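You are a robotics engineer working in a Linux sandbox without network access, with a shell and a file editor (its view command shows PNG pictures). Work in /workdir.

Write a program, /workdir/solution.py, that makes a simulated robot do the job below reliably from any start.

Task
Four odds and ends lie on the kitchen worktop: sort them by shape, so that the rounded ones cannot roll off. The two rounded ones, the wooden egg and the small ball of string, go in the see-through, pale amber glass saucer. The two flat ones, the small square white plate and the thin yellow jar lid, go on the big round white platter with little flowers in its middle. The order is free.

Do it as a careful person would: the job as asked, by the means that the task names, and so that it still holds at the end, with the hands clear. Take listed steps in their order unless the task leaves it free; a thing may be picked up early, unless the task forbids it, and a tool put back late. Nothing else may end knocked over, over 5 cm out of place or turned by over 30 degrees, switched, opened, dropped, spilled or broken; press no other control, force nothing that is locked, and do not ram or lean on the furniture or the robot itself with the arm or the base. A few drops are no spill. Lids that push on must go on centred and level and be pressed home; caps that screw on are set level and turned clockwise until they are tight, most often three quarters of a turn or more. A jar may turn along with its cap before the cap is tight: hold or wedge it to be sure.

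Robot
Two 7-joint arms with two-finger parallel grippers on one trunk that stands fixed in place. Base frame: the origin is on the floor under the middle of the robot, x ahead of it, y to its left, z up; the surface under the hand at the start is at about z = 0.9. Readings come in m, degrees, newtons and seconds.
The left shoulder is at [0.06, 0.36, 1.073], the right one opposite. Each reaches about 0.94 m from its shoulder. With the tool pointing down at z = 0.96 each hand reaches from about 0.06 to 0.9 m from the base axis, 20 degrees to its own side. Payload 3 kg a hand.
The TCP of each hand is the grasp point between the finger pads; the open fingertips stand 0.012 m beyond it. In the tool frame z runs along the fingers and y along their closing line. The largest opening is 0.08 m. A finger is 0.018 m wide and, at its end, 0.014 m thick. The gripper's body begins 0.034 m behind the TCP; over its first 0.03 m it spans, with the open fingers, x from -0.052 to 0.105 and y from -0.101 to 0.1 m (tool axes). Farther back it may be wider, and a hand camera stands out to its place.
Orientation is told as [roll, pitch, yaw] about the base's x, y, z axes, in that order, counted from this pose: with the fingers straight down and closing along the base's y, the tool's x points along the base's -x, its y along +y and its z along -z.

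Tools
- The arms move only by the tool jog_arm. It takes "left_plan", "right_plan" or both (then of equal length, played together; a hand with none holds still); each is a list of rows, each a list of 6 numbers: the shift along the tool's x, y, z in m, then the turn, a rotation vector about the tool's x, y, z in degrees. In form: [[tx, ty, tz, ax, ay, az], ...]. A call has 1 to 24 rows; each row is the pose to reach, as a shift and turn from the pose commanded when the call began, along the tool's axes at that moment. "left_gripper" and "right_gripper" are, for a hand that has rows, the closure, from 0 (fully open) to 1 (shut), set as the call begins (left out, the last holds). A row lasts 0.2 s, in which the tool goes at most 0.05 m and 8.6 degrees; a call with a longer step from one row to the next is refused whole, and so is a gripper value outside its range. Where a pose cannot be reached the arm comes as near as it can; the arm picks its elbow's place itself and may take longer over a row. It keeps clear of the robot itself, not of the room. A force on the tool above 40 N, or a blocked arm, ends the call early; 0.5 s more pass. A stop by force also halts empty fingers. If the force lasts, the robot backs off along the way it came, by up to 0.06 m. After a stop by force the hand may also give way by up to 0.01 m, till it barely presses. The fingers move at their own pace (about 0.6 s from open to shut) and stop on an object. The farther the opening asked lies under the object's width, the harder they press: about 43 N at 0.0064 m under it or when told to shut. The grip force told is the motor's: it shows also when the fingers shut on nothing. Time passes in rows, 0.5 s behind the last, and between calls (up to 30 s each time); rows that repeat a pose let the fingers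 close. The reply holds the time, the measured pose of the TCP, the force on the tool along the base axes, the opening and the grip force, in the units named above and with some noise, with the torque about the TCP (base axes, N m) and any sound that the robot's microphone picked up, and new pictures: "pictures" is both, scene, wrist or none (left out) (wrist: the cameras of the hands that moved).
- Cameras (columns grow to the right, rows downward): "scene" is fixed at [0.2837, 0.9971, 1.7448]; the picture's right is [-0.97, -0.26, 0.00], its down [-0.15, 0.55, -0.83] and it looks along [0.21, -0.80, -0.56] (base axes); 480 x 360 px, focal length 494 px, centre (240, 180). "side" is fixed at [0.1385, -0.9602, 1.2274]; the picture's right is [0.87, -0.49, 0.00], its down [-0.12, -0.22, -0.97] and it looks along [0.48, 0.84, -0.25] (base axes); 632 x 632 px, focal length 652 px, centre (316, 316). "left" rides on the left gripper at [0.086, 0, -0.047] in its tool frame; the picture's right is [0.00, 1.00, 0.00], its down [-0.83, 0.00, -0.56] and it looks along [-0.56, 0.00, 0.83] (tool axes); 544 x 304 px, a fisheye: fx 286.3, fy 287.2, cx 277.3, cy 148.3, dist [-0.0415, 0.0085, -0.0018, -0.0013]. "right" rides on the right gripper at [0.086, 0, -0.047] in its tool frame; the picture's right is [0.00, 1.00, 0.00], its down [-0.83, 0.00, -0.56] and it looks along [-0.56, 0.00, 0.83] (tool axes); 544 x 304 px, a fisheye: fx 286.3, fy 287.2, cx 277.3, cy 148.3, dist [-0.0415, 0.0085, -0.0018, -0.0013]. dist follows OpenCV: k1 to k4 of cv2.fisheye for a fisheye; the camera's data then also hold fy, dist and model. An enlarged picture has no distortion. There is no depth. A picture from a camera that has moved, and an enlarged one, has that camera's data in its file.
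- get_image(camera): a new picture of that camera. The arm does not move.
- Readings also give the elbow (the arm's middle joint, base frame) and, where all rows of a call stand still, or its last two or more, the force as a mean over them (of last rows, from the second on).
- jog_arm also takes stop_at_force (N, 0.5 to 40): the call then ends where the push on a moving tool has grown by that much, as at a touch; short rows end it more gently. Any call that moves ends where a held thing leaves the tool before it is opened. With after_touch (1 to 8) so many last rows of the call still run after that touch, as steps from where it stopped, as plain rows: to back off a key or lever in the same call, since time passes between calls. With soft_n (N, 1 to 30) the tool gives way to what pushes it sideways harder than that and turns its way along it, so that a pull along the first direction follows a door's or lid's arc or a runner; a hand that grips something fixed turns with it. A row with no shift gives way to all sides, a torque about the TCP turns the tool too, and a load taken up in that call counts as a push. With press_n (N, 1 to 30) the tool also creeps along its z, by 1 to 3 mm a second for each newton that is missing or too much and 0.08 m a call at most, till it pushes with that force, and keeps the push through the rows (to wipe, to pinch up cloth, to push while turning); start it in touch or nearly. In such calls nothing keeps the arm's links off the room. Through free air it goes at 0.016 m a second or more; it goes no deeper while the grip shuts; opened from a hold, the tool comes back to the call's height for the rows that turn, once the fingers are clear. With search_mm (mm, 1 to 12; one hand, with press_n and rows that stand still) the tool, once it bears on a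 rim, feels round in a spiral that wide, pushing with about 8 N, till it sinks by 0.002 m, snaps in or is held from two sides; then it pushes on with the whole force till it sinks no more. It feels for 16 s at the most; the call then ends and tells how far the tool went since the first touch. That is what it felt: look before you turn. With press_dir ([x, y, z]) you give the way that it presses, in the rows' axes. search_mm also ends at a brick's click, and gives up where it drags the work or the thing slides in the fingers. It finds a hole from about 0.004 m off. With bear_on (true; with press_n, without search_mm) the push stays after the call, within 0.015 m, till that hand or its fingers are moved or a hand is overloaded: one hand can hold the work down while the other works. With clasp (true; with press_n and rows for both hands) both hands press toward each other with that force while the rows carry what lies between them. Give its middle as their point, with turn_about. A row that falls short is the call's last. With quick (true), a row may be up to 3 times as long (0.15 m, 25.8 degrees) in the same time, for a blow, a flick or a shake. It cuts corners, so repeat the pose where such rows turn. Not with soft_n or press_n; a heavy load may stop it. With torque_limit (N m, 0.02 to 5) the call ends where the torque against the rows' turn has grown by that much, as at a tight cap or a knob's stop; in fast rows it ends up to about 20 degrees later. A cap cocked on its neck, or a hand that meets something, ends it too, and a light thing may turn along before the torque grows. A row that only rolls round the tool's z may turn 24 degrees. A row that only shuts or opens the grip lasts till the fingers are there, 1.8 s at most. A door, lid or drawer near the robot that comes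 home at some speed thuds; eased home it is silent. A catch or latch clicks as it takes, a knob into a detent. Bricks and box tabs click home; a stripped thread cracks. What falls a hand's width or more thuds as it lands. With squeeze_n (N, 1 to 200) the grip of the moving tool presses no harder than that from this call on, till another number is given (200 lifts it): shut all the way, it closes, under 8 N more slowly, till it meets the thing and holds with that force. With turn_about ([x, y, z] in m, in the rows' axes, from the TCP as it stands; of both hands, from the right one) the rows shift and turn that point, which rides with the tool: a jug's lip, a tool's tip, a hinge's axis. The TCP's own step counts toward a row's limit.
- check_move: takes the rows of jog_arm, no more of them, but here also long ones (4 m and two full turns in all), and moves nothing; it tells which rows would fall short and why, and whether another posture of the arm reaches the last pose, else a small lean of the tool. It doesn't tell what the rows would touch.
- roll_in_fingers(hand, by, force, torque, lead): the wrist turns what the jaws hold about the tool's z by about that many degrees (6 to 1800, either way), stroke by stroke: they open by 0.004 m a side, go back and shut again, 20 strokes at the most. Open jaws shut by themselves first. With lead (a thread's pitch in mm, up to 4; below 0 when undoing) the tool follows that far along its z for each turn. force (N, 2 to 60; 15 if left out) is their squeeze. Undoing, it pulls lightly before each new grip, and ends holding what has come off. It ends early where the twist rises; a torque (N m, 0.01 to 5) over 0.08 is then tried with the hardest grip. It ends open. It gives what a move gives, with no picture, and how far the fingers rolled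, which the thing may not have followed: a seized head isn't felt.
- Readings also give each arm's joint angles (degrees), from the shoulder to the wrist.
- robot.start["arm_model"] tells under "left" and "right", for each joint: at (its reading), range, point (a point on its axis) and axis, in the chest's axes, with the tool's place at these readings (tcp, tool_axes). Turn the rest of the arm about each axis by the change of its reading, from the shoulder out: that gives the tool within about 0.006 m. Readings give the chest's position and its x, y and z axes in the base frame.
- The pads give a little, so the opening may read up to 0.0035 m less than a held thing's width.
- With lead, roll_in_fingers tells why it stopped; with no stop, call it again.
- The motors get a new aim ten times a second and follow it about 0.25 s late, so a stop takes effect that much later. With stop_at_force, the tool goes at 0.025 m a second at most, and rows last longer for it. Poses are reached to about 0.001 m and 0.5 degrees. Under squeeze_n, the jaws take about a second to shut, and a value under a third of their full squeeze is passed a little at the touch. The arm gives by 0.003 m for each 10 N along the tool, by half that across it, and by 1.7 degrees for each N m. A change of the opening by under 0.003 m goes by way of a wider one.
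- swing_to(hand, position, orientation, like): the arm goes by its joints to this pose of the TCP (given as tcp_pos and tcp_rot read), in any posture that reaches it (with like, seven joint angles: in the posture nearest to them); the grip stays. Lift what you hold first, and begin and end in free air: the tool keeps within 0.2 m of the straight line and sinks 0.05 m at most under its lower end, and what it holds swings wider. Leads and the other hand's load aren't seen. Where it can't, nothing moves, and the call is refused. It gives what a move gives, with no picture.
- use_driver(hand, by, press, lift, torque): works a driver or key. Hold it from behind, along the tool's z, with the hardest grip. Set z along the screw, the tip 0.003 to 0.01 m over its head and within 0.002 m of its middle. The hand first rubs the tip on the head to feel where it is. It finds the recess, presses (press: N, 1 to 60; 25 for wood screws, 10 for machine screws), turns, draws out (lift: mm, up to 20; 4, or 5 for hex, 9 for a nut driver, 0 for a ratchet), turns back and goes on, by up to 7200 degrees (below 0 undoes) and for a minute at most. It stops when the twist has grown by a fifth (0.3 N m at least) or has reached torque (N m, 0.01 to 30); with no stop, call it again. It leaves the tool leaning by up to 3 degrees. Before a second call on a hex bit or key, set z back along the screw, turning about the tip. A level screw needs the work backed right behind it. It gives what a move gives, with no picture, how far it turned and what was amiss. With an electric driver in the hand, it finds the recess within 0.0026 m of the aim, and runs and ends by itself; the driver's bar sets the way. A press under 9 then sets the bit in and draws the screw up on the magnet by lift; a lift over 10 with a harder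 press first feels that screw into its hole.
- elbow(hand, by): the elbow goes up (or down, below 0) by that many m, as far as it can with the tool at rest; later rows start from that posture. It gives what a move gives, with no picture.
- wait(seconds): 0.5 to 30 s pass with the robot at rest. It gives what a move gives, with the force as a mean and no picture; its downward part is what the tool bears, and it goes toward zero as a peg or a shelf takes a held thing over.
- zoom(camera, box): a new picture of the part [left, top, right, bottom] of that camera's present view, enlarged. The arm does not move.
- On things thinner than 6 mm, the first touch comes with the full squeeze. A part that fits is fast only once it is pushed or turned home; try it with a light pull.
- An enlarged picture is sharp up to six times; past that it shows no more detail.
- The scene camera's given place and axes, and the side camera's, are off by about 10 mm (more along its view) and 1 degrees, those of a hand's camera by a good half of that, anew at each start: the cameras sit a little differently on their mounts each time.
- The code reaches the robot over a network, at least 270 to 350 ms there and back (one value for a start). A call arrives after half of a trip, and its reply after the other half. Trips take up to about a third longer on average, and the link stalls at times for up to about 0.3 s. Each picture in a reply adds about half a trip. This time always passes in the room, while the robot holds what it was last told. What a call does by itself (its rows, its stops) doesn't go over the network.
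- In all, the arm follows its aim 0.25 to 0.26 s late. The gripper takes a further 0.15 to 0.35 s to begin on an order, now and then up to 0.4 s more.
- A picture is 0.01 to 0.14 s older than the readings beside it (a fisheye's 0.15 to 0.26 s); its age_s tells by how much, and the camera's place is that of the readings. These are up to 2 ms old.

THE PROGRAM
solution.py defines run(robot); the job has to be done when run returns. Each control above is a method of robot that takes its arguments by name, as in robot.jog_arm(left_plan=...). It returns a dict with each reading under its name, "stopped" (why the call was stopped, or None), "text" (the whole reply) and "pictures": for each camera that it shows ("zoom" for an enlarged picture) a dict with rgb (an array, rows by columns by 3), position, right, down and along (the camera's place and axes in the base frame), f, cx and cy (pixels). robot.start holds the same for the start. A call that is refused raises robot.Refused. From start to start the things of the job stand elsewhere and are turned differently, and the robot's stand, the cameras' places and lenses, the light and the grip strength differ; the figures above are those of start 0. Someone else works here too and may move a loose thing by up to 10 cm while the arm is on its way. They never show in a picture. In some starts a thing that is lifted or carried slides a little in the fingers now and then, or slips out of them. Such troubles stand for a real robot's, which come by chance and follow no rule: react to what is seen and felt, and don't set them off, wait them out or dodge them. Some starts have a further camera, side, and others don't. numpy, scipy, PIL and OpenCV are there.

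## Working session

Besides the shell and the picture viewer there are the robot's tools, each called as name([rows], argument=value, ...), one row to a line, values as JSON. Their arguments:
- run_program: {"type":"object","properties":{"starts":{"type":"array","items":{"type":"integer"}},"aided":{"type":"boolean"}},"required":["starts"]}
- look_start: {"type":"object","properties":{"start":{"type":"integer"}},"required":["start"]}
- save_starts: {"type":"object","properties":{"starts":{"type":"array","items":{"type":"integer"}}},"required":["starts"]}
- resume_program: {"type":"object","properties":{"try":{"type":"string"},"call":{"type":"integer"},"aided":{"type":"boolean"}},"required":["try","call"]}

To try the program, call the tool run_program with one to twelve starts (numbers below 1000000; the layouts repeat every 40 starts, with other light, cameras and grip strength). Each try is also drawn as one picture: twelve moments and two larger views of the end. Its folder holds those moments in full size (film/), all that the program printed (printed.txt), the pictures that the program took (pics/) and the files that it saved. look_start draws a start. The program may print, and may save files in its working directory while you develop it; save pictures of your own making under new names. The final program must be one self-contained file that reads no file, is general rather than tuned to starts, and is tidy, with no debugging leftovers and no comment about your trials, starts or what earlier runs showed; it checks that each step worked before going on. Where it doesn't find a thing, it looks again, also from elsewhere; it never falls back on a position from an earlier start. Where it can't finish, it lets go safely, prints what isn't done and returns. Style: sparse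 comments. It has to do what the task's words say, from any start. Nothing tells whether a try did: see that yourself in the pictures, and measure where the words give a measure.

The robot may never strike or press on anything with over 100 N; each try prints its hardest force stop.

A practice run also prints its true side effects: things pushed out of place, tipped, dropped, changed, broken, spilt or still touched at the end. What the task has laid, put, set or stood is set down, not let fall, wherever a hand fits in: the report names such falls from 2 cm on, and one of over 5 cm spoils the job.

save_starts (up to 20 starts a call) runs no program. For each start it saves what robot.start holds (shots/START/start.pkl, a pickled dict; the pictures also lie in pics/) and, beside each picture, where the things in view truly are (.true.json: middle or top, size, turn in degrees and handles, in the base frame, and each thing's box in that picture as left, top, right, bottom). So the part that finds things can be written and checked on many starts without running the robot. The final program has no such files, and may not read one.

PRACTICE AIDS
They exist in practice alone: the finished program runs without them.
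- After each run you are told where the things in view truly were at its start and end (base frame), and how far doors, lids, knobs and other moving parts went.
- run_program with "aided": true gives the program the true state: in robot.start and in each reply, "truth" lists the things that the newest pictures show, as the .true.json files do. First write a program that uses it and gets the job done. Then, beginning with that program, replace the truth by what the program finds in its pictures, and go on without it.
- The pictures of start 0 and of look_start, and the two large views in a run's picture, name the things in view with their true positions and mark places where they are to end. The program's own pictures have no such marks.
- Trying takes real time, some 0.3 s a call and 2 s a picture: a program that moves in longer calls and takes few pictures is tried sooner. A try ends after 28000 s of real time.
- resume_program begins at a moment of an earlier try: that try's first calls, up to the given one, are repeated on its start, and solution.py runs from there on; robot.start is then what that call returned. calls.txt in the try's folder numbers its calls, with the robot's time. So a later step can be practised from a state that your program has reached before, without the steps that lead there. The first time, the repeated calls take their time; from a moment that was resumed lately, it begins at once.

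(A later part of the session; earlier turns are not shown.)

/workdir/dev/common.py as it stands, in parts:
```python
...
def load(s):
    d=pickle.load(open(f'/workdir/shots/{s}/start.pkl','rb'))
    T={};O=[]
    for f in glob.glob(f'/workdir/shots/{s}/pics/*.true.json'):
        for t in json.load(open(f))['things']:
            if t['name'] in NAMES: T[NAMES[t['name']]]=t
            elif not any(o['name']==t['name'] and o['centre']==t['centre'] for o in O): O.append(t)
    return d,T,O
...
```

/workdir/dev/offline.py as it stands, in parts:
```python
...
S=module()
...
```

run_program(starts=[1,10,24,32,11,35], aided=true)

```text
start 1: the program ran to its end; ended at 322 s after 150 calls; force stops 0; side effects: none; picture: runs/009_start1/film.png
truly, at the start (base frame, m): darning egg middle [0.45, 0.336, 0.92], turned 136.0 degrees; amber glass saucer middle [0.382, 0.467, 0.911], turned -52.0 degrees; small ball of kitchen string middle [0.711, 0.428, 0.921], turned -96.0 degrees; pulp tray middle [0.573, 0.276, 0.905], turned -135.0 degrees; floral cake platter middle [0.8, 0.195, 0.911], turned -135.0 degrees; spare jar lid middle [0.315, 0.638, 0.905], turned -170.0 degrees; murex shell middle [0.596, 0.618, 0.963], turned -73.0 degrees; washing machine programme dial middle [0.35, 0.413, 0.772], turned to -0.0 degrees (shut 0.0, open 210.0); washing machine temperature dial middle [0.283, 0.48, 0.774], turned to -0.0 degrees (shut 0.0, open 210.0); wicker table mat middle [0.59, 0.64, 0.904], turned -135.0 degrees; dishwasher start button middle [0.451, 0.318, 0.755], slid to -0.0 (shut 0.0, open 0.004); dishwasher load dial middle [0.487, 0.276, 0.768], turned to 0.0 degrees (shut 0.0, open 90.0); washing machine spin dial middle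 [0.23, 0.533, 0.774], turned to -0.0 degrees (shut 0.0, open 90.0)
truly, at the end (base frame, m): darning egg middle [0.401, 0.487, 0.925], turned 136.0 degrees; amber glass saucer middle [0.382, 0.467, 0.911], turned -52.0 degrees; small ball of kitchen string middle [0.351, 0.456, 0.926], turned -67.0 degrees; pulp tray middle [0.785, 0.161, 0.911], turned -105.0 degrees; floral cake platter middle [0.8, 0.195, 0.911], turned -135.0 degrees; spare jar lid middle [0.801, 0.254, 0.911], turned -125.0 degrees; murex shell middle [0.596, 0.618, 0.963], turned -73.0 degrees; washing machine programme dial middle [0.35, 0.413, 0.772], turned to -0.0 degrees (shut 0.0, open 210.0); washing machine temperature dial middle [0.283, 0.48, 0.774], turned to -0.0 degrees (shut 0.0, open 210.0); right tilt-out flap middle [0.25, -0.546, 0.787], turned to -0.0 degrees (shut 0.0, open 40.0); wicker table mat middle [0.59, 0.64, 0.904], turned -135.0 degrees; dishwasher start button middle [0.451, 0.318, 0.755], slid to -0.0 (shut 0.0, open 0.004); dishwasher load dial middle [0.487, 0.276, 0.768], turned to 0.0 degrees (shut 0.0, open 90.0); washing machine spin dial middle [0.23, 0.533, 0.774], turned to -0.0 degrees (shut 0.0, open 90.0)
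truly, parts that move: washing machine programme dial turns from 0 (shut) to 210 (open) degrees: -0 at the start, -0 to -0 on the way, -0 at the end; washing machine temperature dial turns from 0 (shut) to 210 (open) degrees: -0 at the start, -0 to -0 on the way, -0 at the end; dishwasher start button slides from 0 (shut) to 4 (open) mm: -0 at the start, -0 to -0 on the way, -0 at the end; dishwasher load dial turns from 0 (shut) to 90 (open) degrees: 0 at the start, 0 to 0 on the way, 0 at the end; washing machine spin dial turns from 0 (shut) to 90 (open) degrees: -0 at the start, -0 to -0 on the way, -0 at the end; washing machine start button slides from 0 (shut) to 4 (open) mm: -0 at the start, -0 to -0 on the way, -0 at the end; right tilt-out flap turns from 0 (shut) to 40 (open) degrees: -0 at the start, -0 to -0 on the way, -0 at the end; left tilt-out flap turns from 0 (shut) to 40 (open) degrees: -0 at the start, -0 to -0 on the way, -0 at the end
Done: the square plate lies in its place, the platter.
Done: the yellow lid lies in its place, the platter.
Done: the wooden egg lies in its place, the glass saucer.
Done: the ball of string lies in its place, the glass saucer.

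start 10: the program ran to its end; ended at 684 s after 355 calls; force stops 0; side effects: none; picture: runs/009_start10/film.png
truly, at the start (base frame, m): darning egg middle [0.757, -0.226, 0.92], turned 95.0 degrees; amber glass saucer middle [0.66, -0.02, 0.911], turned -176.0 degrees; small ball of kitchen string middle [0.922, -0.142, 0.921], turned -84.0 degrees; pulp tray middle [0.6, -0.21, 0.905], turned 180.0 degrees; floral cake platter middle [0.703, -0.428, 0.911], turned 180.0 degrees; spare jar lid middle [0.571, 0.293, 0.905], turned 44.0 degrees; cheese cube middle [0.66, 0.44, 0.919], turned 162.0 degrees; cheese cube middle [0.71, 0.44, 0.919], turned -171.0 degrees; small cheese board middle [0.71, 0.44, 0.904], turned -90.0 degrees; cheese cube middle [0.76, 0.44, 0.919], turned 171.0 degrees; murex shell middle [0.858, 0.015, 0.963], turned -118.0 degrees; honey dipper middle [0.868, -0.555, 1.087], turned -140.0 degrees; cheese grater crank middle [0.737, 0.555, 1.042], turned to -0.1 degrees (shut 0.0, open 360.0); wicker table mat middle [0.87, 0.035, 0.904], turned 180.0 degrees; dishwasher programme dial middle [0.539, -0.429, 0.782], turned to 0.0 degrees (shut 0.0, open 210.0); upturned steel saucepan middle [0.519, -0.663, 0.962], turned 156.0 degrees
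truly, at the end (base frame, m): darning egg middle [0.682, -0.011, 0.925], turned 110.0 degrees; amber glass saucer middle [0.659, -0.021, 0.911], turned -176.0 degrees; small ball of kitchen string middle [0.622, -0.031, 0.926], turned -11.0 degrees; pulp tray middle [0.703, -0.468, 0.911], turned 180.0 degrees; floral cake platter middle [0.703, -0.428, 0.911], turned 180.0 degrees; spare jar lid middle [0.701, -0.371, 0.911], turned 89.0 degrees; cheese cube middle [0.66, 0.44, 0.919], turned 162.0 degrees; upturned steel saucepan middle [0.519, -0.663, 0.962], turned 156.0 degrees; cheese saucer middle [0.64, 0.57, 0.907], turned -90.0 degrees; dishwasher programme dial middle [0.539, -0.429, 0.782], turned to 0.0 degrees (shut 0.0, open 210.0); cheese cube middle [0.71, 0.44, 0.919], turned -171.0 degrees; left tilt-out flap middle [0.265, -0.563, 0.787], turned to -0.0 degrees (shut 0.0, open 40.0); cheese grater crank middle [0.736, 0.574, 1.042], turned to -0.9 degrees (shut 0.0, open 360.0); small cheese board middle [0.71, 0.44, 0.904], turned -90.0 degrees; washing machine start button middle [0.544, 0.294, 0.772], slid to -0.0 (shut 0.0, open 0.004)
truly, parts that move: cheese grater crank turns from 0 (shut) to 360 (open) degrees: -0.1 at the start, -0.9 to -0.1 on the way, -0.9 at the end; dishwasher programme dial turns from 0 (shut) to 210 (open) degrees: 0 at the start, 0 to 0 on the way, 0 at the end; washing machine start button slides from 0 (shut) to 4 (open) mm: -0 at the start, -0 to -0 on the way, -0 at the end; washing machine spin dial turns from 0 (shut) to 90 (open) degrees: -0 at the start, -0 to -0 on the way, -0 at the end; left tilt-out flap turns from 0 (shut) to 40 (open) degrees: -0 at the start, -0 to -0 on the way, -0 at the end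; washing machine programme dial turns from 0 (shut) to 210 (open) degrees: -0 at the start, -0 to -0 on the way, -0 at the end; washing machine temperature dial turns from 0 (shut) to 210 (open) degrees: -0 at the start, -0 to -0 on the way, -0 at the end; dishwasher load dial turns from 0 (shut) to 90 (open) degrees: 0 at the start, 0 to 0 on the way, 0 at the end
Setback: the ball of string is nowhere to be seen.
Done: the square plate lies in its place, the platter.
Done: the yellow lid lies in its place, the platter.
Done: the wooden egg lies in its place, the glass saucer.
Done: the ball of string lies in its place, the glass saucer.

start 24: the program ran to its end; ended at 1219 s after 618 calls; force stops 0; side effects: none; picture: runs/009_start24/film.png
truly, at the start (base frame, m): darning egg middle [0.578, 0.324, 0.92], turned 2.0 degrees; amber glass saucer middle [0.324, 0.526, 0.911], turned -39.0 degrees; small ball of kitchen string middle [0.624, 0.403, 0.921], turned -97.0 degrees; pulp tray middle [0.477, 0.439, 0.905], turned -163.0 degrees; floral cake platter middle [0.764, 0.23, 0.911], turned -135.0 degrees; spare jar lid middle [0.223, 0.701, 0.905], turned 107.0 degrees; murex shell middle [0.56, 0.653, 0.963], turned -73.0 degrees; wicker table mat middle [0.555, 0.675, 0.904], turned -135.0 degrees; upturned steel saucepan middle [0.801, -0.066, 0.962], turned -159.0 degrees; dishwasher programme dial middle [0.649, 0.114, 0.782], turned to 0.0 degrees (shut 0.0, open 210.0); washing machine programme dial middle [0.315, 0.448, 0.772], turned to -0.0 degrees (shut 0.0, open 210.0); left tilt-out flap middle [0.55, -0.175, 0.787], turned to -0.0 degrees (shut 0.0, open 40.0); dishwasher start button middle [0.416, 0.354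, 0.755], slid to -0.0 (shut 0.0, open 0.004); washing machine temperature dial middle [0.248, 0.515, 0.774], turned to -0.0 degrees (shut 0.0, open 210.0); dishwasher load dial middle [0.451, 0.311, 0.768], turned to 0.0 degrees (shut 0.0, open 90.0)
truly, at the end (base frame, m): darning egg middle [0.303, 0.533, 0.925], turned 43.0 degrees; amber glass saucer middle [0.324, 0.526, 0.911], turned -39.0 degrees; small ball of kitchen string middle [0.35, 0.527, 0.926], turned -96.0 degrees; pulp tray middle [0.765, 0.191, 0.911], turned -178.0 degrees; floral cake platter middle [0.764, 0.23, 0.911], turned -135.0 degrees; spare jar lid middle [0.764, 0.288, 0.911], turned 137.0 degrees; murex shell middle [0.56, 0.653, 0.963], turned -73.0 degrees; washing machine programme dial middle [0.315, 0.448, 0.772], turned to -0.0 degrees (shut 0.0, open 210.0); dishwasher load dial middle [0.451, 0.311, 0.768], turned to 0.0 degrees (shut 0.0, open 90.0); dishwasher start button middle [0.416, 0.354, 0.755], slid to -0.0 (shut 0.0, open 0.004); right tilt-out flap middle [0.214, -0.51, 0.787], turned to -0.0 degrees (shut 0.0, open 40.0); watering can middle [0.405, -0.696, 0.905], turned -171.0 degrees; wicker table mat middle [0.555, 0.675, 0.904], turned -135.0 degrees
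truly, parts that move: dishwasher programme dial turns from 0 (shut) to 210 (open) degrees: 0 at the start, 0 to 0 on the way, 0 at the end; washing machine programme dial turns from 0 (shut) to 210 (open) degrees: -0 at the start, -0 to -0 on the way, -0 at the end; left tilt-out flap turns from 0 (shut) to 40 (open) degrees: -0 at the start, -0 to -0 on the way, -0 at the end; dishwasher start button slides from 0 (shut) to 4 (open) mm: -0 at the start, -0 to -0 on the way, -0 at the end; washing machine temperature dial turns from 0 (shut) to 210 (open) degrees: -0 at the start, -0 to -0 on the way, -0 at the end; dishwasher load dial turns from 0 (shut) to 90 (open) degrees: 0 at the start, 0 to 0 on the way, 0 at the end; right tilt-out flap turns from 0 (shut) to 40 (open) degrees: -0 at the start, -0 to -0 on the way, -0 at the end; tap spout turns from 0 (shut) to 90 (open) degrees: 0 at the start, 0 to 0 on the way, 0 at the end
Setback: the yellow lid is nowhere to be seen.
Setback: the yellow lid is nowhere to be seen.
Setback: the wooden egg is no longer where it was.
Setback: the wooden egg is no longer where it was.
Setback: the yellow lid is nowhere to be seen.
Setback: the yellow lid is nowhere to be seen.
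Done: the square plate lies in its place, the platter.
Done: the yellow lid lies in its place, the platter.
Done: the wooden egg lies in its place, the glass saucer.
Done: the ball of string lies in its place, the glass saucer.

start 32: the program ran to its end; ended at 453 s after 223 calls; force stops 0; side effects: none; picture: runs/009_start32/film.png
truly, at the start (base frame, m): darning egg middle [0.802, -0.213, 0.92], turned -30.0 degrees; amber glass saucer middle [0.684, 0.069, 0.911], turned -145.0 degrees; small ball of kitchen string middle [0.923, -0.155, 0.921], turned -96.0 degrees; pulp tray middle [0.659, -0.212, 0.905], turned -86.0 degrees; floral cake platter middle [0.753, -0.428, 0.911], turned -180.0 degrees; spare jar lid middle [0.637, 0.311, 0.905], turned -84.0 degrees; washing machine temperature dial middle [0.589, 0.139, 0.774], turned to -0.0 degrees (shut 0.0, open 210.0); washing machine spin dial middle [0.589, 0.214, 0.774], turned to -0.0 degrees (shut 0.0, open 90.0); washing machine programme dial middle [0.589, 0.044, 0.772], turned to -0.0 degrees (shut 0.0, open 210.0); washing machine start button middle [0.594, 0.294, 0.772], slid to -0.0 (shut 0.0, open 0.004); cheese cube middle [0.71, 0.44, 0.919], turned 162.0 degrees; cheese cube middle [0.76, 0.44, 0.919], turned -171.0 degrees; honey dipper middle [0.919, -0.555, 1.087], turned -140.0 degrees; small cheese board middle [0.76, 0.44, 0.904], turned -90.0 degrees; upturned steel saucepan middle [0.57, -0.663, 0.962], turned 156.0 degrees
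truly, at the end (base frame, m): darning egg middle [0.694, 0.094, 0.925], turned -30.0 degrees; amber glass saucer middle [0.684, 0.069, 0.911], turned -145.0 degrees; small ball of kitchen string middle [0.658, 0.051, 0.926], turned -51.0 degrees; pulp tray middle [0.751, -0.468, 0.911], turned -87.0 degrees; floral cake platter middle [0.753, -0.428, 0.911], turned -180.0 degrees; spare jar lid middle [0.748, -0.376, 0.911], turned 156.0 degrees; left tilt-out flap middle [0.316, -0.563, 0.787], turned to -0.0 degrees (shut 0.0, open 40.0); upturned steel saucepan middle [0.57, -0.663, 0.962], turned 156.0 degrees; cheese cube middle [0.71, 0.44, 0.919], turned 162.0 degrees
truly, parts that move: washing machine temperature dial turns from 0 (shut) to 210 (open) degrees: -0 at the start, -0 to -0 on the way, -0 at the end; washing machine spin dial turns from 0 (shut) to 90 (open) degrees: -0 at the start, -0 to -0 on the way, -0 at the end; washing machine programme dial turns from 0 (shut) to 210 (open) degrees: -0 at the start, -0 to -0 on the way, -0 at the end; washing machine start button slides from 0 (shut) to 4 (open) mm: -0 at the start, -0 to -0 on the way, -0 at the end; cheese grater crank turns from 0 (shut) to 360 (open) degrees: -0.1 at the start, -0.1 to -0.1 on the way, -0.1 at the end; left tilt-out flap turns from 0 (shut) to 40 (open) degrees: -0 at the start, -0 to -0 on the way, -0 at the end; dishwasher programme dial turns from 0 (shut) to 210 (open) degrees: 0 at the start, 0 to 0 on the way, 0 at the end; dishwasher load dial turns from 0 (shut) to 90 (open) degrees: 0 at the start, 0 to 0 on the way, 0 at the end
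Setback: the yellow lid is no longer where it was.
Setback: the fingers met something above the ball of string.
Setback: the fingers met something above the ball of string.
Setback: the fingers met something above the ball of string.
Setback: the ball of string is no longer where it was.
Done: the square plate lies in its place, the platter.
Done: the yellow lid lies in its place, the platter.
Done: the wooden egg lies in its place, the glass saucer.
Done: the ball of string lies in its place, the glass saucer.

start 11: the program ran to its end; ended at 773 s after 369 calls; force stops 0; side effects: drum grater crank was changed; picture: runs/009_start11/film.png
truly, at the start (base frame, m): darning egg middle [0.948, -0.366, 0.92], turned 86.0 degrees; amber glass saucer middle [0.683, -0.113, 0.911], turned 180.0 degrees; small ball of kitchen string middle [0.917, -0.246, 0.921], turned 59.0 degrees; pulp tray middle [0.65, -0.26, 0.905], turned -180.0 degrees; floral cake platter middle [0.753, -0.478, 0.911], turned -180.0 degrees; spare jar lid middle [0.659, 0.164, 0.905], turned 140.0 degrees; upturned steel saucepan middle [0.57, -0.713, 0.962], turned 156.0 degrees; dishwasher programme dial middle [0.589, -0.479, 0.782], turned to 0.0 degrees (shut 0.0, open 210.0); murex shell middle [0.908, -0.034, 0.963], turned -118.0 degrees; left tilt-out flap middle [0.316, -0.613, 0.787], turned to -0.0 degrees (shut 0.0, open 40.0); honey dipper middle [0.919, -0.605, 1.087], turned -140.0 degrees
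truly, at the end (base frame, m): darning egg middle [0.708, -0.112, 0.925], turned 86.0 degrees; amber glass saucer middle [0.683, -0.113, 0.911], turned -180.0 degrees; small ball of kitchen string middle [0.652, -0.11, 0.926], turned 89.0 degrees; pulp tray middle [0.767, -0.446, 0.911], turned 165.0 degrees; floral cake platter middle [0.753, -0.478, 0.911], turned 180.0 degrees; spare jar lid middle [0.732, -0.531, 0.911], turned 166.0 degrees; cheese cube middle [0.71, 0.39, 0.919], turned 162.0 degrees; cheese saucer middle [0.69, 0.52, 0.907], turned -90.0 degrees; left tilt-out flap middle [0.316, -0.613, 0.787], turned to -0.0 degrees (shut 0.0, open 40.0)
truly, parts that move: dishwasher programme dial turns from 0 (shut) to 210 (open) degrees: 0 at the start, 0 to 0 on the way, 0 at the end; left tilt-out flap turns from 0 (shut) to 40 (open) degrees: -0 at the start, -0 to -0 on the way, -0 at the end; washing machine spin dial turns from 0 (shut) to 90 (open) degrees: -0 at the start, -0 to -0 on the way, -0 at the end; washing machine temperature dial turns from 0 (shut) to 210 (open) degrees: -0 at the start, -0 to -0 on the way, -0 at the end; cheese grater crank turns from 0 (shut) to 360 (open) degrees: -0.1 at the start, -10.7 to -0.1 on the way, -10.7 at the end; washing machine start button slides from 0 (shut) to 4 (open) mm: -0 at the start, -0 to -0 on the way, -0 at the end; washing machine programme dial turns from 0 (shut) to 210 (open) degrees: -0 at the start, -0 to -0 on the way, -0 at the end; dishwasher start button slides from 0 (shut) to 4 (open) mm: -0 at the start, -0 to -0 on the way, -0 at the end
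Setback: the platter is nowhere to be seen.
Setback: the right arm did not get through: stopped in row 10 (right hand): the held thing left the tool; the commanded pose is now the measured one.
Setback: the left arm did not get through: stopped in row 2 (left hand): the held thing left the tool; the commanded pose is now the measured one.
Done: the square plate lies in its place, the platter.
Done: the yellow lid lies in its place, the platter.
Done: the wooden egg lies in its place, the glass saucer.
Done: the ball of string lies in its place, the glass saucer.

start 35: the program ran to its end; ended at 439 s after 201 calls; force stops 0; side effects: none; picture: runs/009_start35/film.png
truly, at the start (base frame, m): darning egg middle [0.847, -0.148, 0.92], turned -180.0 degrees; amber glass saucer middle [0.683, -0.063, 0.911], turned 180.0 degrees; small ball of kitchen string middle [0.886, -0.232, 0.921], turned 152.0 degrees; pulp tray middle [0.65, -0.21, 0.905], turned -180.0 degrees; floral cake platter middle [0.753, -0.428, 0.911], turned -180.0 degrees; spare jar lid middle [0.63, 0.286, 0.905], turned -67.0 degrees; washing machine temperature dial middle [0.589, 0.139, 0.774], turned to -0.0 degrees (shut 0.0, open 210.0); murex shell middle [0.908, 0.016, 0.963], turned -118.0 degrees; washing machine spin dial middle [0.589, 0.214, 0.774], turned to -0.0 degrees (shut 0.0, open 90.0); upturned steel saucepan middle [0.57, -0.663, 0.962], turned 156.0 degrees; honey dipper middle [0.919, -0.555, 1.087], turned -140.0 degrees; washing machine programme dial middle [0.589, 0.044, 0.772], turned to -0.0 degrees (shut 0.0, open 210.0); dishwasher programme dial middle [0.589, -0.429, 0.782], turned to 0.0 degrees (shut 0.0, open 210.0); cheese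 cube middle [0.71, 0.44, 0.919], turned 162.0 degrees; washing machine start button middle [0.594, 0.294, 0.772], slid to -0.0 (shut 0.0, open 0.004); cheese cube middle [0.76, 0.44, 0.919], turned -171.0 degrees
truly, at the end (base frame, m): darning egg middle [0.709, -0.065, 0.925], turned -180.0 degrees; amber glass saucer middle [0.683, -0.063, 0.911], turned -180.0 degrees; small ball of kitchen string middle [0.654, -0.063, 0.926], turned -178.0 degrees; pulp tray middle [0.803, -0.43, 0.913], turned 180.0 degrees; floral cake platter middle [0.753, -0.428, 0.911], turned -180.0 degrees; spare jar lid middle [0.708, -0.45, 0.911], turned -94.0 degrees; left tilt-out flap middle [0.316, -0.563, 0.787], turned to -0.0 degrees (shut 0.0, open 40.0); upturned steel saucepan middle [0.57, -0.663, 0.962], turned 156.0 degrees; cheese cube middle [0.71, 0.44, 0.919], turned 162.0 degrees
truly, parts that move: washing machine temperature dial turns from 0 (shut) to 210 (open) degrees: -0 at the start, -0 to -0 on the way, -0 at the end; washing machine spin dial turns from 0 (shut) to 90 (open) degrees: -0 at the start, -0 to -0 on the way, -0 at the end; washing machine programme dial turns from 0 (shut) to 210 (open) degrees: -0 at the start, -0 to -0 on the way, -0 at the end; dishwasher programme dial turns from 0 (shut) to 210 (open) degrees: 0 at the start, 0 to 0 on the way, 0 at the end; washing machine start button slides from 0 (shut) to 4 (open) mm: -0 at the start, -0 to -0 on the way, -0 at the end; left tilt-out flap turns from 0 (shut) to 40 (open) degrees: -0 at the start, -0 to -0 on the way, -0 at the end; cheese grater crank turns from 0 (shut) to 360 (open) degrees: -0.1 at the start, -0.1 to -0.1 on the way, -0.1 at the end; dishwasher load dial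 turns from 0 (shut) to 90 (open) degrees: 0 at the start, 0 to 0 on the way, 0 at the end
Setback: the yellow lid is no longer where it was.
Done: the square plate lies in its place, the platter.
Done: the yellow lid lies in its place, the platter.
Done: the wooden egg lies in its place, the glass saucer.
Done: the ball of string lies in its place, the glass saucer.
```

```bash
cd /workdir; grep -v "^   #" runs/009_start11/trace.txt | sed 's/ tint \[[^]]*\]//' | cut -c1-130
```

```text
  detect platter v[0, 2, 4, 6, 8, 10] 0.51 [0.733, -0.484] err [-20.0, -6.0] 1.5s
  detect saucer v[0, 2, 4, 6, 8, 10] 0.47 [0.68, -0.111] | 0.17 [0.485, -0.695] err [-3.0, 2.0] 1.1s
  detect plate v[0, 2, 4, 6, 8, 10] 0.49 [0.634, -0.268] | 0.47 [0.462, -0.707] err [-16.0, -8.0] 11.0s
  detect lid v[0, 2, 4, 6, 8, 10] 0.65 [0.66, 0.167] | 0.32 [0.713, 0.395] err [1.0, 3.0] 1.1s
  detect egg v[0, 2, 4, 6, 8, 10] 0.44 [0.704, 0.396] | 0.39 [0.703, 0.366] err [-244.0, 762.0] 7.9s
  detect string v[0, 2, 4, 6, 8, 10] 0.35 [0.936, -0.367] | 0.33 [0.582, -0.698] err [19.0, -121.0] 2.6s
  detect platter v[0, 2, 4, 6, 8, 10] 0.51 [0.733, -0.484] err [-20.0, -6.0] 1.2s
  detect saucer v[0, 2, 4, 6, 8, 10] 0.47 [0.68, -0.111] | 0.17 [0.485, -0.695] err [-3.0, 2.0] 1.1s
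  detect plate v[0, 2, 4, 6, 8, 10] 0.49 [0.634, -0.268] | 0.47 [0.462, -0.707] err [-16.0, -8.0] 11.6s
  detect egg v[0, 2, 4, 6, 8, 10] 0.44 [0.704, 0.396] | 0.39 [0.703, 0.366] err [-244.0, 762.0] 9.0s
  detect string v[0, 2, 4, 6, 8, 10] 0.35 [0.936, -0.367] | 0.33 [0.582, -0.698] err [19.0, -121.0] 2.5s
  detect platter v[0, 2, 4, 6, 8, 10] 0.51 [0.733, -0.484] err [-20.0, -6.0] 1.0s
  detect saucer v[0, 2, 4, 6, 8, 10] 0.47 [0.68, -0.111] | 0.17 [0.485, -0.695] err [-3.0, 2.0] 1.0s
  detect plate v[0, 2, 4, 6, 8, 10] 0.49 [0.634, -0.268] | 0.47 [0.462, -0.707] err [-16.0, -8.0] 9.4s
  detect egg v[0, 2, 4, 6, 8, 10] 0.44 [0.704, 0.396] | 0.39 [0.703, 0.366] err [-244.0, 762.0] 8.5s
  detect string v[0, 2, 4, 6, 8, 10] 0.35 [0.936, -0.367] | 0.33 [0.582, -0.698] err [19.0, -121.0] 2.4s
inspect @30 t42.9 platter
  detect platter v[12, 13] 0.48 [0.72, -0.486] err [-33.0, -8.0] 0.5s
  detect platter v[14, 15] 0.21 [0.715, 0.257] | 0.19 [0.697, 0.032] err [-38.0, 735.0] 0.5s
  detect platter v[16, 17] 0.23 [0.769, 0.198] | 0.20 [0.69, 0.058] err [16.0, 676.0] 0.5s
  detect platter v[18, 19] 0.28 [0.718, 0.167] err [-35.0, 645.0] 0.5s
  detect platter v[20, 21] 0.23 [0.762, 0.198] err [9.0, 676.0] 0.5s
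  detect platter v[22, 23] 0.23 [0.702, 0.277] | 0.14 [0.426, 0.323] err [-51.0, 755.0] 0.4s
  detect platter v[24, 25] 0.26 [0.711, 0.111] | 0.23 [0.686, -0.085] err [-42.0, 589.0] 0.5s
  detect platter v[26, 27] 0.38 [0.762, 0.201] err [9.0, 679.0] 0.4s
  detect platter v[28, 29] 0.33 [0.72, 0.504] | 0.29 [0.517, 0.426] err [-33.0, 982.0] 0.5s
  detect platter v[30, 31] 0.32 [0.703, -0.18] err [-50.0, 298.0] 0.5s
  detect platter v[32, 33] 0.28 [0.994, 0.226] err [241.0, 704.0] 0.4s
  detect platter v[34, 35] 0.29 [0.747, -0.183] err [-6.0, 295.0] 0.4s
  detect platter v[36, 37] 0.29 [0.736, 0.28] err [-17.0, 758.0] 0.3s
  detect platter v[38, 39] 0.29 [1.003, 0.256] err [250.0, 734.0] 0.4s
  detect platter v[40, 41] 0.37 [0.718, -0.175] err [-35.0, 303.0] 0.5s
  detect platter v[42, 43] 0.28 [0.725, 0.574] | 0.15 [0.584, 0.476] err [-28.0, 1051.0] 0.4s
  detect platter v[44, 45] 0.35 [0.801, 0.274] | -0.02 [0.796, 0.485] err [48.0, 752.0] 0.4s
  detect platter v[46, 47] 0.36 [0.645, -0.059] err [-108.0, 419.0] 0.4s
SETBACK the platter is nowhere to be seen
inspect @124 t243.2 platter
  detect platter v[48, 49] 0.88 [0.752, -0.48] err [-1.0, -2.0] 0.5s
transfer @129 t254.3 square plate level 0.8989 l[-1.9, -2.2, -0.1] r[-5.2, -2.8, 9.7]
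  detect plate v[50, 51] 0.78 [0.649, -0.261] | 0.63 [0.533, -0.169] err [-1.0, -1.0] 2.1s
pick @137 t270.9 right square plate [0.649, -0.308, 0.918] [0.0, 0.0, 0.0] gap 0.026 clear 0.017
  detect plate* v[52] 0.99 [0.649, -0.261] | 0.43 [0.631, -0.162] err [-1.0, -1.0] 0.8s
let_go @145 t285.8 
SETBACK the right arm did not get through: stopped in row 10 (right hand): the held thing left the tool; the commanded pose is now
transfer @146 t287.2 square plate level 0.8990 l[-1.9, -2.2, -0.1] r[-5.5, -2.2, 9.1]
  detect plate v[53, 54] 0.44 [0.7, -0.357] | 0.34 [0.597, -0.33] err [4.0, -14.0] 2.2s
  detect plate v[55, 56] 0.53 [0.697, -0.344] | 0.46 [0.584, -0.373] err [1.0, -1.0] 2.4s
  detect plate v[57, 58] 0.64 [0.533, -0.169] | 0.59 [0.532, -0.352] err [-163.0, 174.0] 2.3s
  detect plate v[59, 60] 0.61 [0.392, -0.178] | 0.53 [0.46, -0.267] err [-304.0, 165.0] 2.3s
  detect plate v[61, 62] 0.65 [0.333, -0.076] | 0.37 [0.331, -0.217] err [-363.0, 267.0] 2.2s
  detect plate v[63, 64] 0.60 [0.312, -0.206] | 0.55 [0.175, -0.034] err [-384.0, 137.0] 2.3s
  detect plate v[65, 66] 0.44 [0.172, -0.242] | 0.32 [0.274, -0.218] err [-524.0, 101.0] 2.4s
  detect plate v[67, 68] 0.57 [0.54, -0.589] | 0.54 [0.482, -0.588] err [-156.0, -246.0] 2.3s
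  detect plate v[69, 70] 0.49 [0.451, -0.712] | 0.49 [0.467, -0.506] err [-245.0, -369.0] 2.4s
  detect plate v[71, 72] 0.66 [0.692, -0.344] | 0.36 [0.879, -0.321] err [-4.0, -1.0] 2.8s
  detect plate v[73, 74] 0.62 [0.699, -0.349] | 0.44 [0.537, -0.376] err [3.0, -6.0] 2.9s
pick @205 t412.4 right square plate [0.699, -0.396, 0.938] [-1.0, 0.0, 0.0] gap 0.026 clear 0.013
  detect plate* v[75] 0.83 [0.696, -0.353] | 0.25 [0.705, -0.434] err [0.0, -10.0] 0.9s
  detect platter* v[76] 0.96 [0.752, -0.48] err [-1.0, -2.0] 0.3s
set_down @214 t427.6 [0.754, -0.491, 0.924] [-16.0, 0.0, 0.0] spot [0.767, -0.445, 0.905, -0.272] clear 0.023
inspect @217 t436.7 platter
  detect platter* v[77, 78] 1.16 [0.753, -0.481] err [0.0, -3.0] 0.6s
  detect plate* v[77, 78] 1.05 [0.766, -0.446] | 0.63 [0.696, -0.683] err [-1.0, -0.0] 5.2s
transfer @222 t442.6 yellow lid level 0.8991 l[-1.9, -2.2, -0.1] r[-5.4, -1.9, 8.9]
  detect lid v[79, 80] 0.87 [0.659, 0.164] | -0.03 [0.547, 0.176] err [0.0, 0.0] 0.5s
pick @231 t467.7 left yellow lid [0.659, 0.164, 0.913] [-18.0, 0.0, 0.0] gap 0.080 clear 0.025
  detect lid* v[81] 0.96 [0.659, 0.164] | -0.10 [0.744, 0.146] err [0.0, 0.0] 0.3s
let_go @239 t482.2 
SETBACK the left arm did not get through: stopped in row 2 (left hand): the held thing left the tool; the commanded pose is now th
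transfer @240 t483.3 yellow lid level 0.8992 l[-1.9, -2.2, -0.1] r[-5.4, -1.9, 8.9]
  detect lid v[82, 83] 0.86 [0.67, 0.097] | 0.06 [0.547, 0.275] err [1.0, -0.0] 0.7s
  detect lid v[84, 85] 0.88 [0.669, 0.097] | 0.18 [0.519, 0.114] err [-0.0, 0.0] 0.6s
pick @256 t519.3 right yellow lid [0.669, 0.097, 0.913] [37.0, 0.0, 0.0] gap 0.080 clear 0.025
  detect lid* v[86] 0.99 [0.669, 0.096] | -0.07 [0.752, 0.071] err [0.0, -1.0] 0.3s
  detect platter* v[87] 1.05 [0.754, -0.48] err [1.0, -2.0] 0.3s
set_down @267 t542.9 [0.731, -0.534, 0.919] [67.0, 0.0, 0.0] spot [0.731, -0.534, 0.905, 0.524] clear 0.014
inspect @270 t551.1 platter
  detect platter* v[88, 89] 1.16 [0.753, -0.48] err [-0.0, -2.0] 0.5s
  detect plate* v[88, 89] 1.05 [0.766, -0.446] | 0.66 [0.717, -0.684] err [-1.0, -0.0] 4.0s
  detect lid* v[88, 89] 1.05 [0.731, -0.532] | 0.13 [0.602, -0.596] err [-1.0, -1.0] 0.5s
inspect @275 t556.6 glass saucer
  detect saucer v[90, 91] 0.74 [0.682, -0.114] | 0.30 [0.824, -0.181] err [-1.0, -1.0] 0.6s
transfer @280 t569.6 wooden egg level 0.8992 l[-1.9, -2.2, -0.1] r[-5.4, -1.9, 8.9]
  detect egg v[92, 93] 0.60 [0.786, 0.493] | 0.44 [0.704, 0.395] err [-162.0, 859.0] 2.6s
  detect egg v[94, 95] 0.54 [0.704, 0.395] | 0.52 [0.797, 0.48] err [-244.0, 761.0] 1.6s
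  detect egg v[96, 97] 0.69 [0.701, 0.499] | 0.48 [0.799, 0.482] err [-247.0, 865.0] 1.7s
  detect egg v[98, 99] 0.43 [0.704, 0.385] | 0.38 [0.784, 0.499] err [-244.0, 751.0] 1.9s
  detect egg v[100, 101] 0.78 [0.947, -0.368] | 0.45 [1.038, -0.419] err [-1.0, -2.0] 1.8s
pick @315 t651.9 right wooden egg [0.947, -0.368, 0.927] [180.0, -0.0, -36.0] gap 0.061 clear 0.005
  detect egg* v[102] 1.07 [0.947, -0.366] | 0.49 [0.887, -0.272] err [-1.0, 0.0] 0.5s
  detect saucer* v[103] 0.83 [0.684, -0.114] | 0.23 [0.686, -0.224] err [1.0, -1.0] 0.2s
set_down @322 t667.2 [0.708, -0.114, 0.932] [180.0, -0.0, -36.0] spot [0.708, -0.114, 0.904, 0.0] clear 0.015
inspect @325 t676.1 glass saucer
  detect saucer* v[104, 105] 0.94 [0.683, -0.114] | 0.31 [0.706, -0.276] err [-0.0, -1.0] 0.5s
  detect egg* v[104, 105] 1.11 [0.708, -0.113] | 0.50 [0.709, -0.135] err [0.0, -1.0] 1.7s
transfer @331 t688.0 ball of string level 0.8993 l[-1.9, -2.2, -0.1] r[-5.4, -1.9, 8.9]
  detect string v[106, 107] 0.66 [0.915, -0.248] | 0.15 [0.95, -0.218] err [-2.0, -2.0] 0.8s
  detect string v[108, 109] 0.69 [0.915, -0.248] | 0.39 [1.052, -0.204] err [-2.0, -2.0] 0.8s
pick @344 t715.3 right ball of string [0.915, -0.248, 0.922] [-15.0, 2.0, -25.0] gap 0.059 clear 0.014
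  detect string* v[110] 0.82 [0.912, -0.246] | 0.32 [0.929, -0.194] err [-5.0, -0.0] 0.4s
  detect saucer* v[111] 0.98 [0.682, -0.114] | 0.52 [0.755, -0.222] err [-1.0, -1.0] 0.2s
set_down @353 t733.9 [0.648, -0.114, 0.927] [15.0, 14.0, -21.0] spot [0.648, -0.114, 0.904, 0.524] clear 0.009
inspect @357 t744.2 glass saucer
  detect saucer* v[112, 113] 0.94 [0.682, -0.114] | 0.30 [0.704, -0.267] err [-1.0, -1.0] 0.5s
  detect egg* v[112, 113] 1.12 [0.708, -0.113] | 0.40 [0.569, -0.074] err [0.0, -1.0] 1.9s
  detect string* v[112, 113] 0.90 [0.651, -0.111] | 0.48 [0.59, -0.153] err [-1.0, -1.0] 0.6s
inspect @362 t749.2 platter
  detect platter* v[114, 115] 1.17 [0.753, -0.48] err [0.0, -2.0] 0.6s
  detect plate* v[114, 115] 1.05 [0.767, -0.446] | 0.75 [0.719, -0.691] err [-0.0, -0.0] 4.5s
  detect lid* v[114, 115] 1.04 [0.731, -0.532] | 0.14 [0.617, -0.618] err [-1.0, -1.0] 0.7s
END cpu 234 views 116 calls 369 t 772.9
```

```bash
cd /workdir && python3 dev/show.py 009_start11 view/a2.png -s 400 0 2 4 6 8 10 12 53 28 42 92 96; python3 - <<'EOF'
import sys; sys.path.insert(0,'/workdir/dev')
from offline import *
from scipy.spatial.transform import Rotation as R
L=pickle.load(open('/workdir/runs/009_start11/log.pkl','rb'))
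for i,v in enumerate(L['views'][:60]):
    if i%2==0: print(i,v['hand'],v['call'],np.round(v['origin'],2),np.round(v['shift']*1000,1),np.round(R.from_matrix(v['turn']).as_rotvec(degrees=True),2))
print({h:(np.round(m[0]*1000,1),np.round(R.from_matrix(m[1]).as_rotvec(degrees=True),2)) for h,m in L['mounts'].items()})
EOF
```

```text
0 left 1 [0.5  0.06 1.28] [0. 0. 0.] [0. 0. 0.]
2 right 4 [ 0.43 -0.45  1.19] [0. 0. 0.] [0. 0. 0.]
4 left 11 [0.29 0.14 1.21] [-0.  0. -0.] [ 0.01 -0.11  0.18]
6 left 16 [0.39 0.3  1.24] [-1.4 -1.  -6.5] [ 0.44 -0.56  0.14]
8 right 23 [ 0.33 -0.19  1.23] [ 0.  0. -0.] [ 0.   -0.11 -0.27]
10 right 28 [ 0.39 -0.37  1.25] [-8.2  0.8  1. ] [ 0.03 -0.35 -0.32]
12 right 33 [ 0.6  -0.49  1.08] [-5.4 -2.4 10.9] [ 0.04 -0.21 -0.32]
14 left 40 [0.51 0.08 1.16] [  2.9   7.4 -14.2] [ 0.46 -0.27 -0.06]
16 left 45 [0.7  0.25 1.1 ] [-2.3 -2.5 -1. ] [ 0.48 -0.15 -0.26]
18 left 50 [0.51 0.1  1.15] [-2.2 -0.8 -1.7] [ 0.57 -0.08 -0.32]
20 left 55 [0.58 0.18 1.15] [-1.9 -2.4  0.1] [ 0.57 -0.09 -0.37]
22 left 60 [0.45 0.38 1.15] [-1.8 -2.4  0.1] [ 0.57 -0.11 -0.37]
24 left 65 [0.67 0.06 1.1 ] [-1.9 -2.2 -0.1] [ 0.57 -0.11 -0.36]
26 left 70 [0.75 0.19 1.1 ] [-1.9 -2.2 -0.1] [ 0.57 -0.11 -0.36]
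28 left 75 [0.51 0.44 1.1 ] [-1.9 -2.2 -0.1] [ 0.57 -0.11 -0.36]
30 left 80 [0.43 0.02 1.15] [-1.9 -2.2 -0.1] [ 0.57 -0.11 -0.36]
32 left 85 [0.59 0.07 1.15] [-1.9 -2.2 -0.1] [ 0.57 -0.11 -0.36]
34 left 90 [0.66 0.03 1.1 ] [-1.9 -2.2 -0.1] [ 0.57 -0.11 -0.36]
36 left 95 [0.61 0.36 1.1 ] [-1.9 -2.2 -0.1] [ 0.57 -0.11 -0.36]
38 left 100 [0.71 0.05 1.1 ] [-1.9 -2.2 -0.1] [ 0.57 -0.11 -0.36]
40 left 105 [ 0.65 -0.    1.13] [-1.9 -2.2 -0.1] [ 0.57 -0.11 -0.36]
42 left 110 [0.57 0.45 1.1 ] [-1.9 -2.2 -0.1] [ 0.57 -0.11 -0.36]
44 left 115 [0.77 0.23 1.08] [-1.9 -2.2 -0.1] [ 0.57 -0.11 -0.36]
46 right 122 [ 0.47 -0.15  1.15] [-5.7 -2.2 10.2] [ 0.07 -0.23 -0.31]
48 right 127 [ 0.64 -0.57  1.1 ] [-5.4 -2.7  9.6] [ 0.09 -0.26 -0.35]
50 right 132 [ 0.58 -0.3   1.07] [-5.2 -2.8  9.7] [ 0.08 -0.27 -0.35]
52 right 138 [ 0.56 -0.31  1.02] [-5.5 -2.2  9.1] [ 0.13 -0.24 -0.38]
54 right 151 [ 0.64 -0.42  1.06] [-5.5 -2.2  9.1] [ 0.13 -0.24 -0.38]
56 right 156 [ 0.68 -0.35  1.07] [-5.4 -1.9  8.9] [ 0.13 -0.26 -0.37]
58 right 161 [ 0.57 -0.25  1.07] [-5.4 -1.9  8.9] [ 0.13 -0.26 -0.37]
{'left': (array([-1.9, -2.2, -0.1]), array([ 0.57, -0.11, -0.36])), 'right': (array([-5.4, -1.9,  8.9]), array([ 0.13, -0.26, -0.37]))}
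```

View /workdir/view/a2.png

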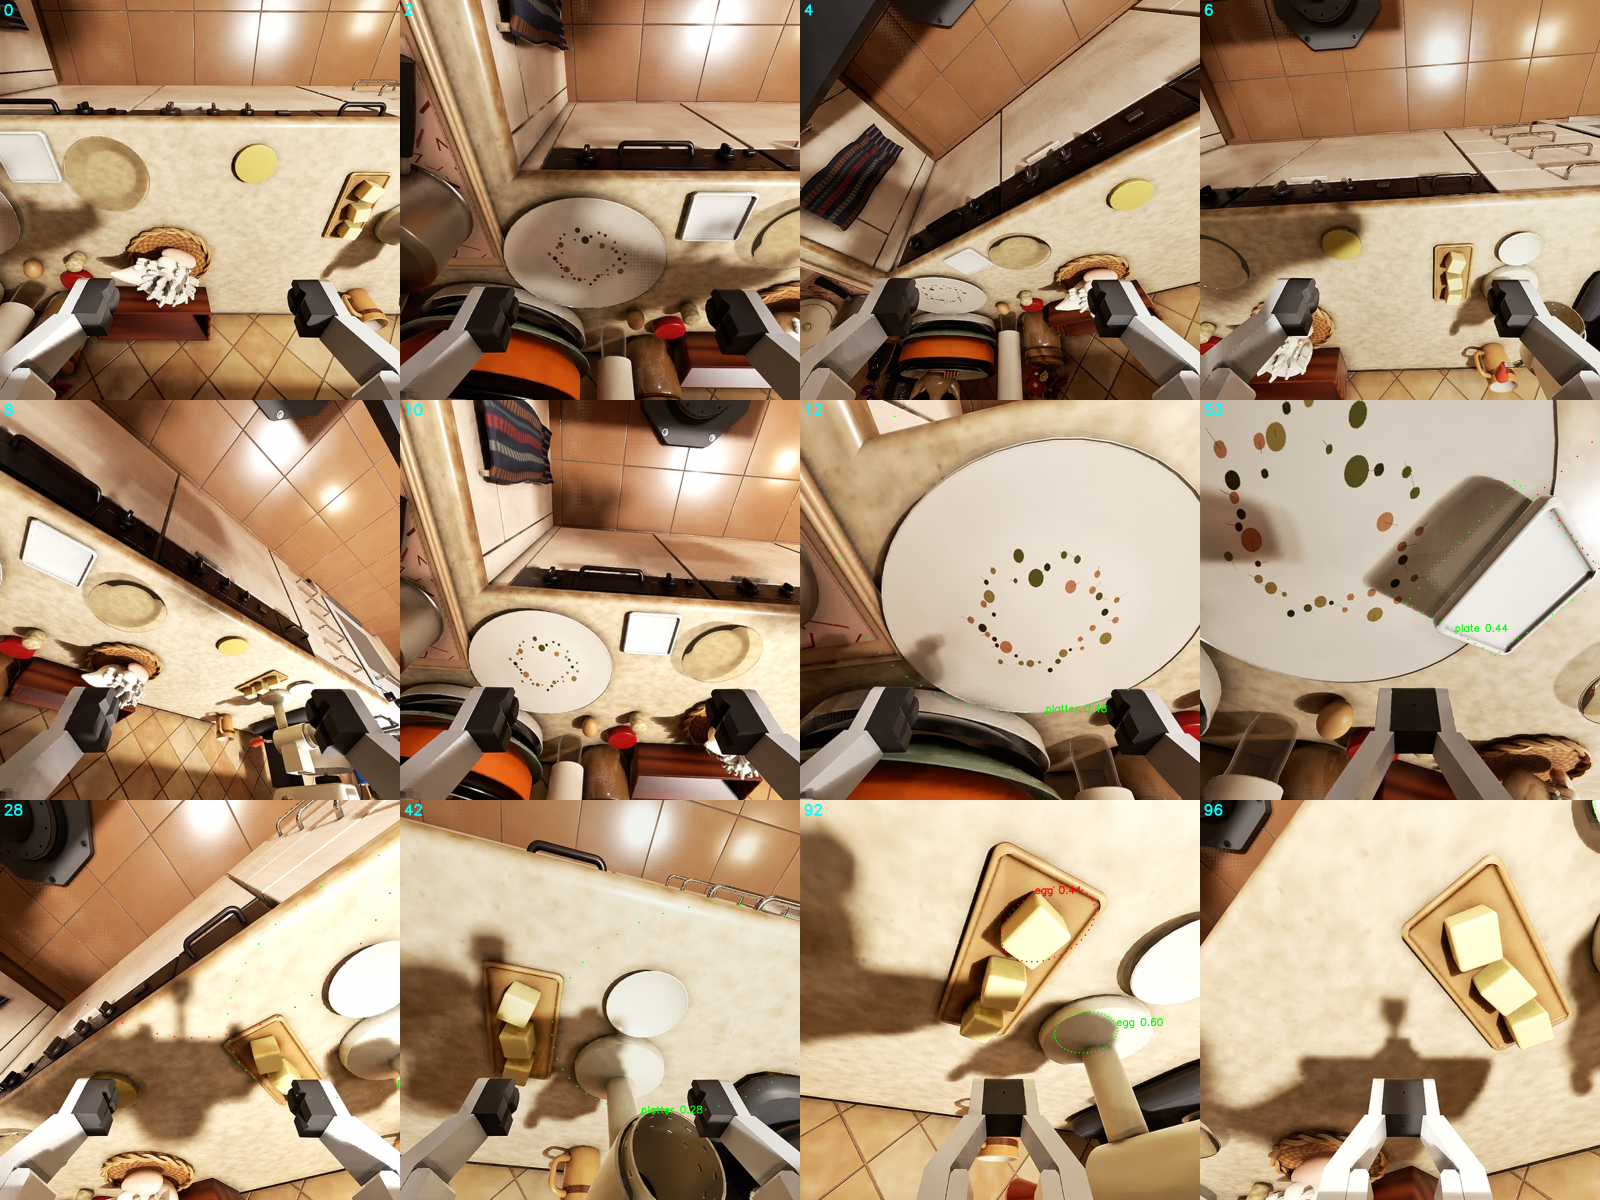

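```bash
cd /workdir && python3 - <<'EOF'
import sys; sys.path.insert(0,'/workdir/dev')
from offline import *
from scipy.spatial.transform import Rotation as R
import glob
for run in sorted(glob.glob('runs/009_*'))+['runs/008_start1','runs/008_start2']:
    L=pickle.load(open(f'{run}/log.pkl','rb'))
    print(run,[round(d['level'],4) for d in L['det'][:1]+[d for d in L['det'] if len(d['views'])==2][:8]], round(L['level'],4))
    d=L['det'][0]
    for h in S.HANDS:
        i=[k for k,v in enumerate(d['views']) if L['views'][v]['hand']==h][0]
        m=d['mounts'][i]; f=L['mounts'][h]
        n=sum(v['hand']==h for v in L['views'])
        print('   ',h,n,np.round(m[0]*1000,1),np.round(R.from_matrix(m[1]).as_rotvec(degrees=True),2),'final',np.round(f[0]*1000,1),np.round(R.from_matrix(f[1]).as_rotvec(degrees=True),2))
EOF
```

```text
runs/009_start1 [np.float64(0.9021), np.float64(0.8996), np.float64(0.8986), np.float64(0.9006), np.float64(0.9006), np.float64(0.9004), np.float64(0.901), np.float64(0.901), np.float64(0.901)] 0.9009
    left 36 [ 3.4 -0.7  3.6] [-0.27  0.04 -0.17] final [ 2.1 -1.1  4.4] [-0.22 -0.03 -0.08]
    right 6 [1.2 2.3 0.4] [ 0.12 -0.46  0.16] final [1.2 2.3 0.4] [ 0.12 -0.46  0.16]
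runs/009_start10 [np.float64(0.9005), np.float64(0.9001), np.float64(0.8999), np.float64(0.8999), np.float64(0.8999), np.float64(0.8996), np.float64(0.8989), np.float64(0.899), np.float64(0.899)] 0.8995
    left 15 [0.  0.9 0.9] [0.35 0.12 0.15] final [-0.3  0.4  1.7] [0.35 0.12 0.14]
    right 100 [-5.1  0.2 -7.3] [0.41 0.15 0.07] final [-3.5 -1.5 -5. ] [0.29 0.17 0.04]
runs/009_start11 [np.float64(0.9154), np.float64(0.9153), np.float64(0.8993), np.float64(0.9005), np.float64(0.8986), np.float64(0.8986), np.float64(0.8988), np.float64(0.8989), np.float64(0.8988)] 0.8993
    left 53 [  2.9   7.4 -14.2] [ 0.46 -0.27 -0.06] final [-1.9 -2.2 -0.1] [ 0.57 -0.11 -0.36]
    right 63 [-5.4 -2.4 10.9] [ 0.04 -0.21 -0.32] final [-5.4 -1.9  8.9] [ 0.13 -0.26 -0.37]
runs/009_start24 [np.float64(0.8975), np.float64(0.898), np.float64(0.8988), np.float64(0.8988), np.float64(0.8988), np.float64(0.899), np.float64(0.899), np.float64(0.8989), np.float64(0.8989)] 0.8989
    left 212 [-3.2 -6.7  7. ] [ 0.23 -0.33 -0.09] final [-1.8 -5.1  5.2] [ 0.33 -0.29 -0.15]
    right 8 [-4.5  1.1  8.1] [-0.34  0.26 -0.34] final [-3.8  0.   9.6] [-0.33  0.21 -0.3 ]
runs/009_start32 [np.float64(0.9022), np.float64(0.9022), np.float64(0.9017), np.float64(0.9017), np.float64(0.9017), np.float64(0.9018), np.float64(0.9027), np.float64(0.9022), np.float64(0.9019)] 0.9002
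    left 11 [-2.8 -2.1  3.3] [ 0.25 -0.21 -0.18] final [-2.8 -0.9  3.2] [ 0.35 -0.17 -0.21]
    right 51 [ 2.5 -3.2  4.1] [-0.03  0.32 -0.3 ] final [ 0.8 -1.3  1.1] [-0.04  0.32 -0.31]
runs/009_start35 [np.float64(0.9067), np.float64(0.9066), np.float64(0.9065), np.float64(0.9061), np.float64(0.9058), np.float64(0.9058), np.float64(0.9058), np.float64(0.9015), np.float64(0.899)] 0.8998
    left 16 [3.6 8.4 1.6] [ 0.38 -0.18 -0.  ] final [2.6 3.3 8. ] [ 0.42 -0.12 -0.14]
    right 40 [-1.6  3.2 10.9] [-0.14  0.12 -0.08] final [-1.9  3.7  9.2] [-0.13  0.03 -0.09]
runs/008_start1 [np.float64(0.9042), np.float64(0.9023), np.float64(0.9023), np.float64(0.9023), np.float64(0.9011), np.float64(0.9007), np.float64(0.9007), np.float64(0.9007), np.float64(0.9004)] 0.9001
    left 117 [3.1 1.1 2.1] [-0.22  0.04 -0.12] final [ 1.5 -1.2  4.7] [-0.24 -0.02 -0.03]
    right 6 [0.5 3.  0.4] [ 0.04 -0.46  0.18] final [0.5 3.  0.4] [ 0.04 -0.46  0.18]
runs/008_start2 [np.float64(0.9021), np.float64(0.9021), np.float64(0.9021), np.float64(0.9021), np.float64(0.9018), np.float64(0.9017), np.float64(0.9017), np.float64(0.9017), np.float64(0.9015)] 0.9006
    left 11 [ 7.  -1.2 -6.2] [ 0.26  0.42 -0.52] final [ 6.2 -1.7 -5.3] [ 0.23  0.46 -0.53]
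    right 36 [ 2.2 -2.9 14.8] [-0.12 -0.16 -0.01] final [ 2.6 -1.7 14.8] [-0.1  -0.19  0.02]
```

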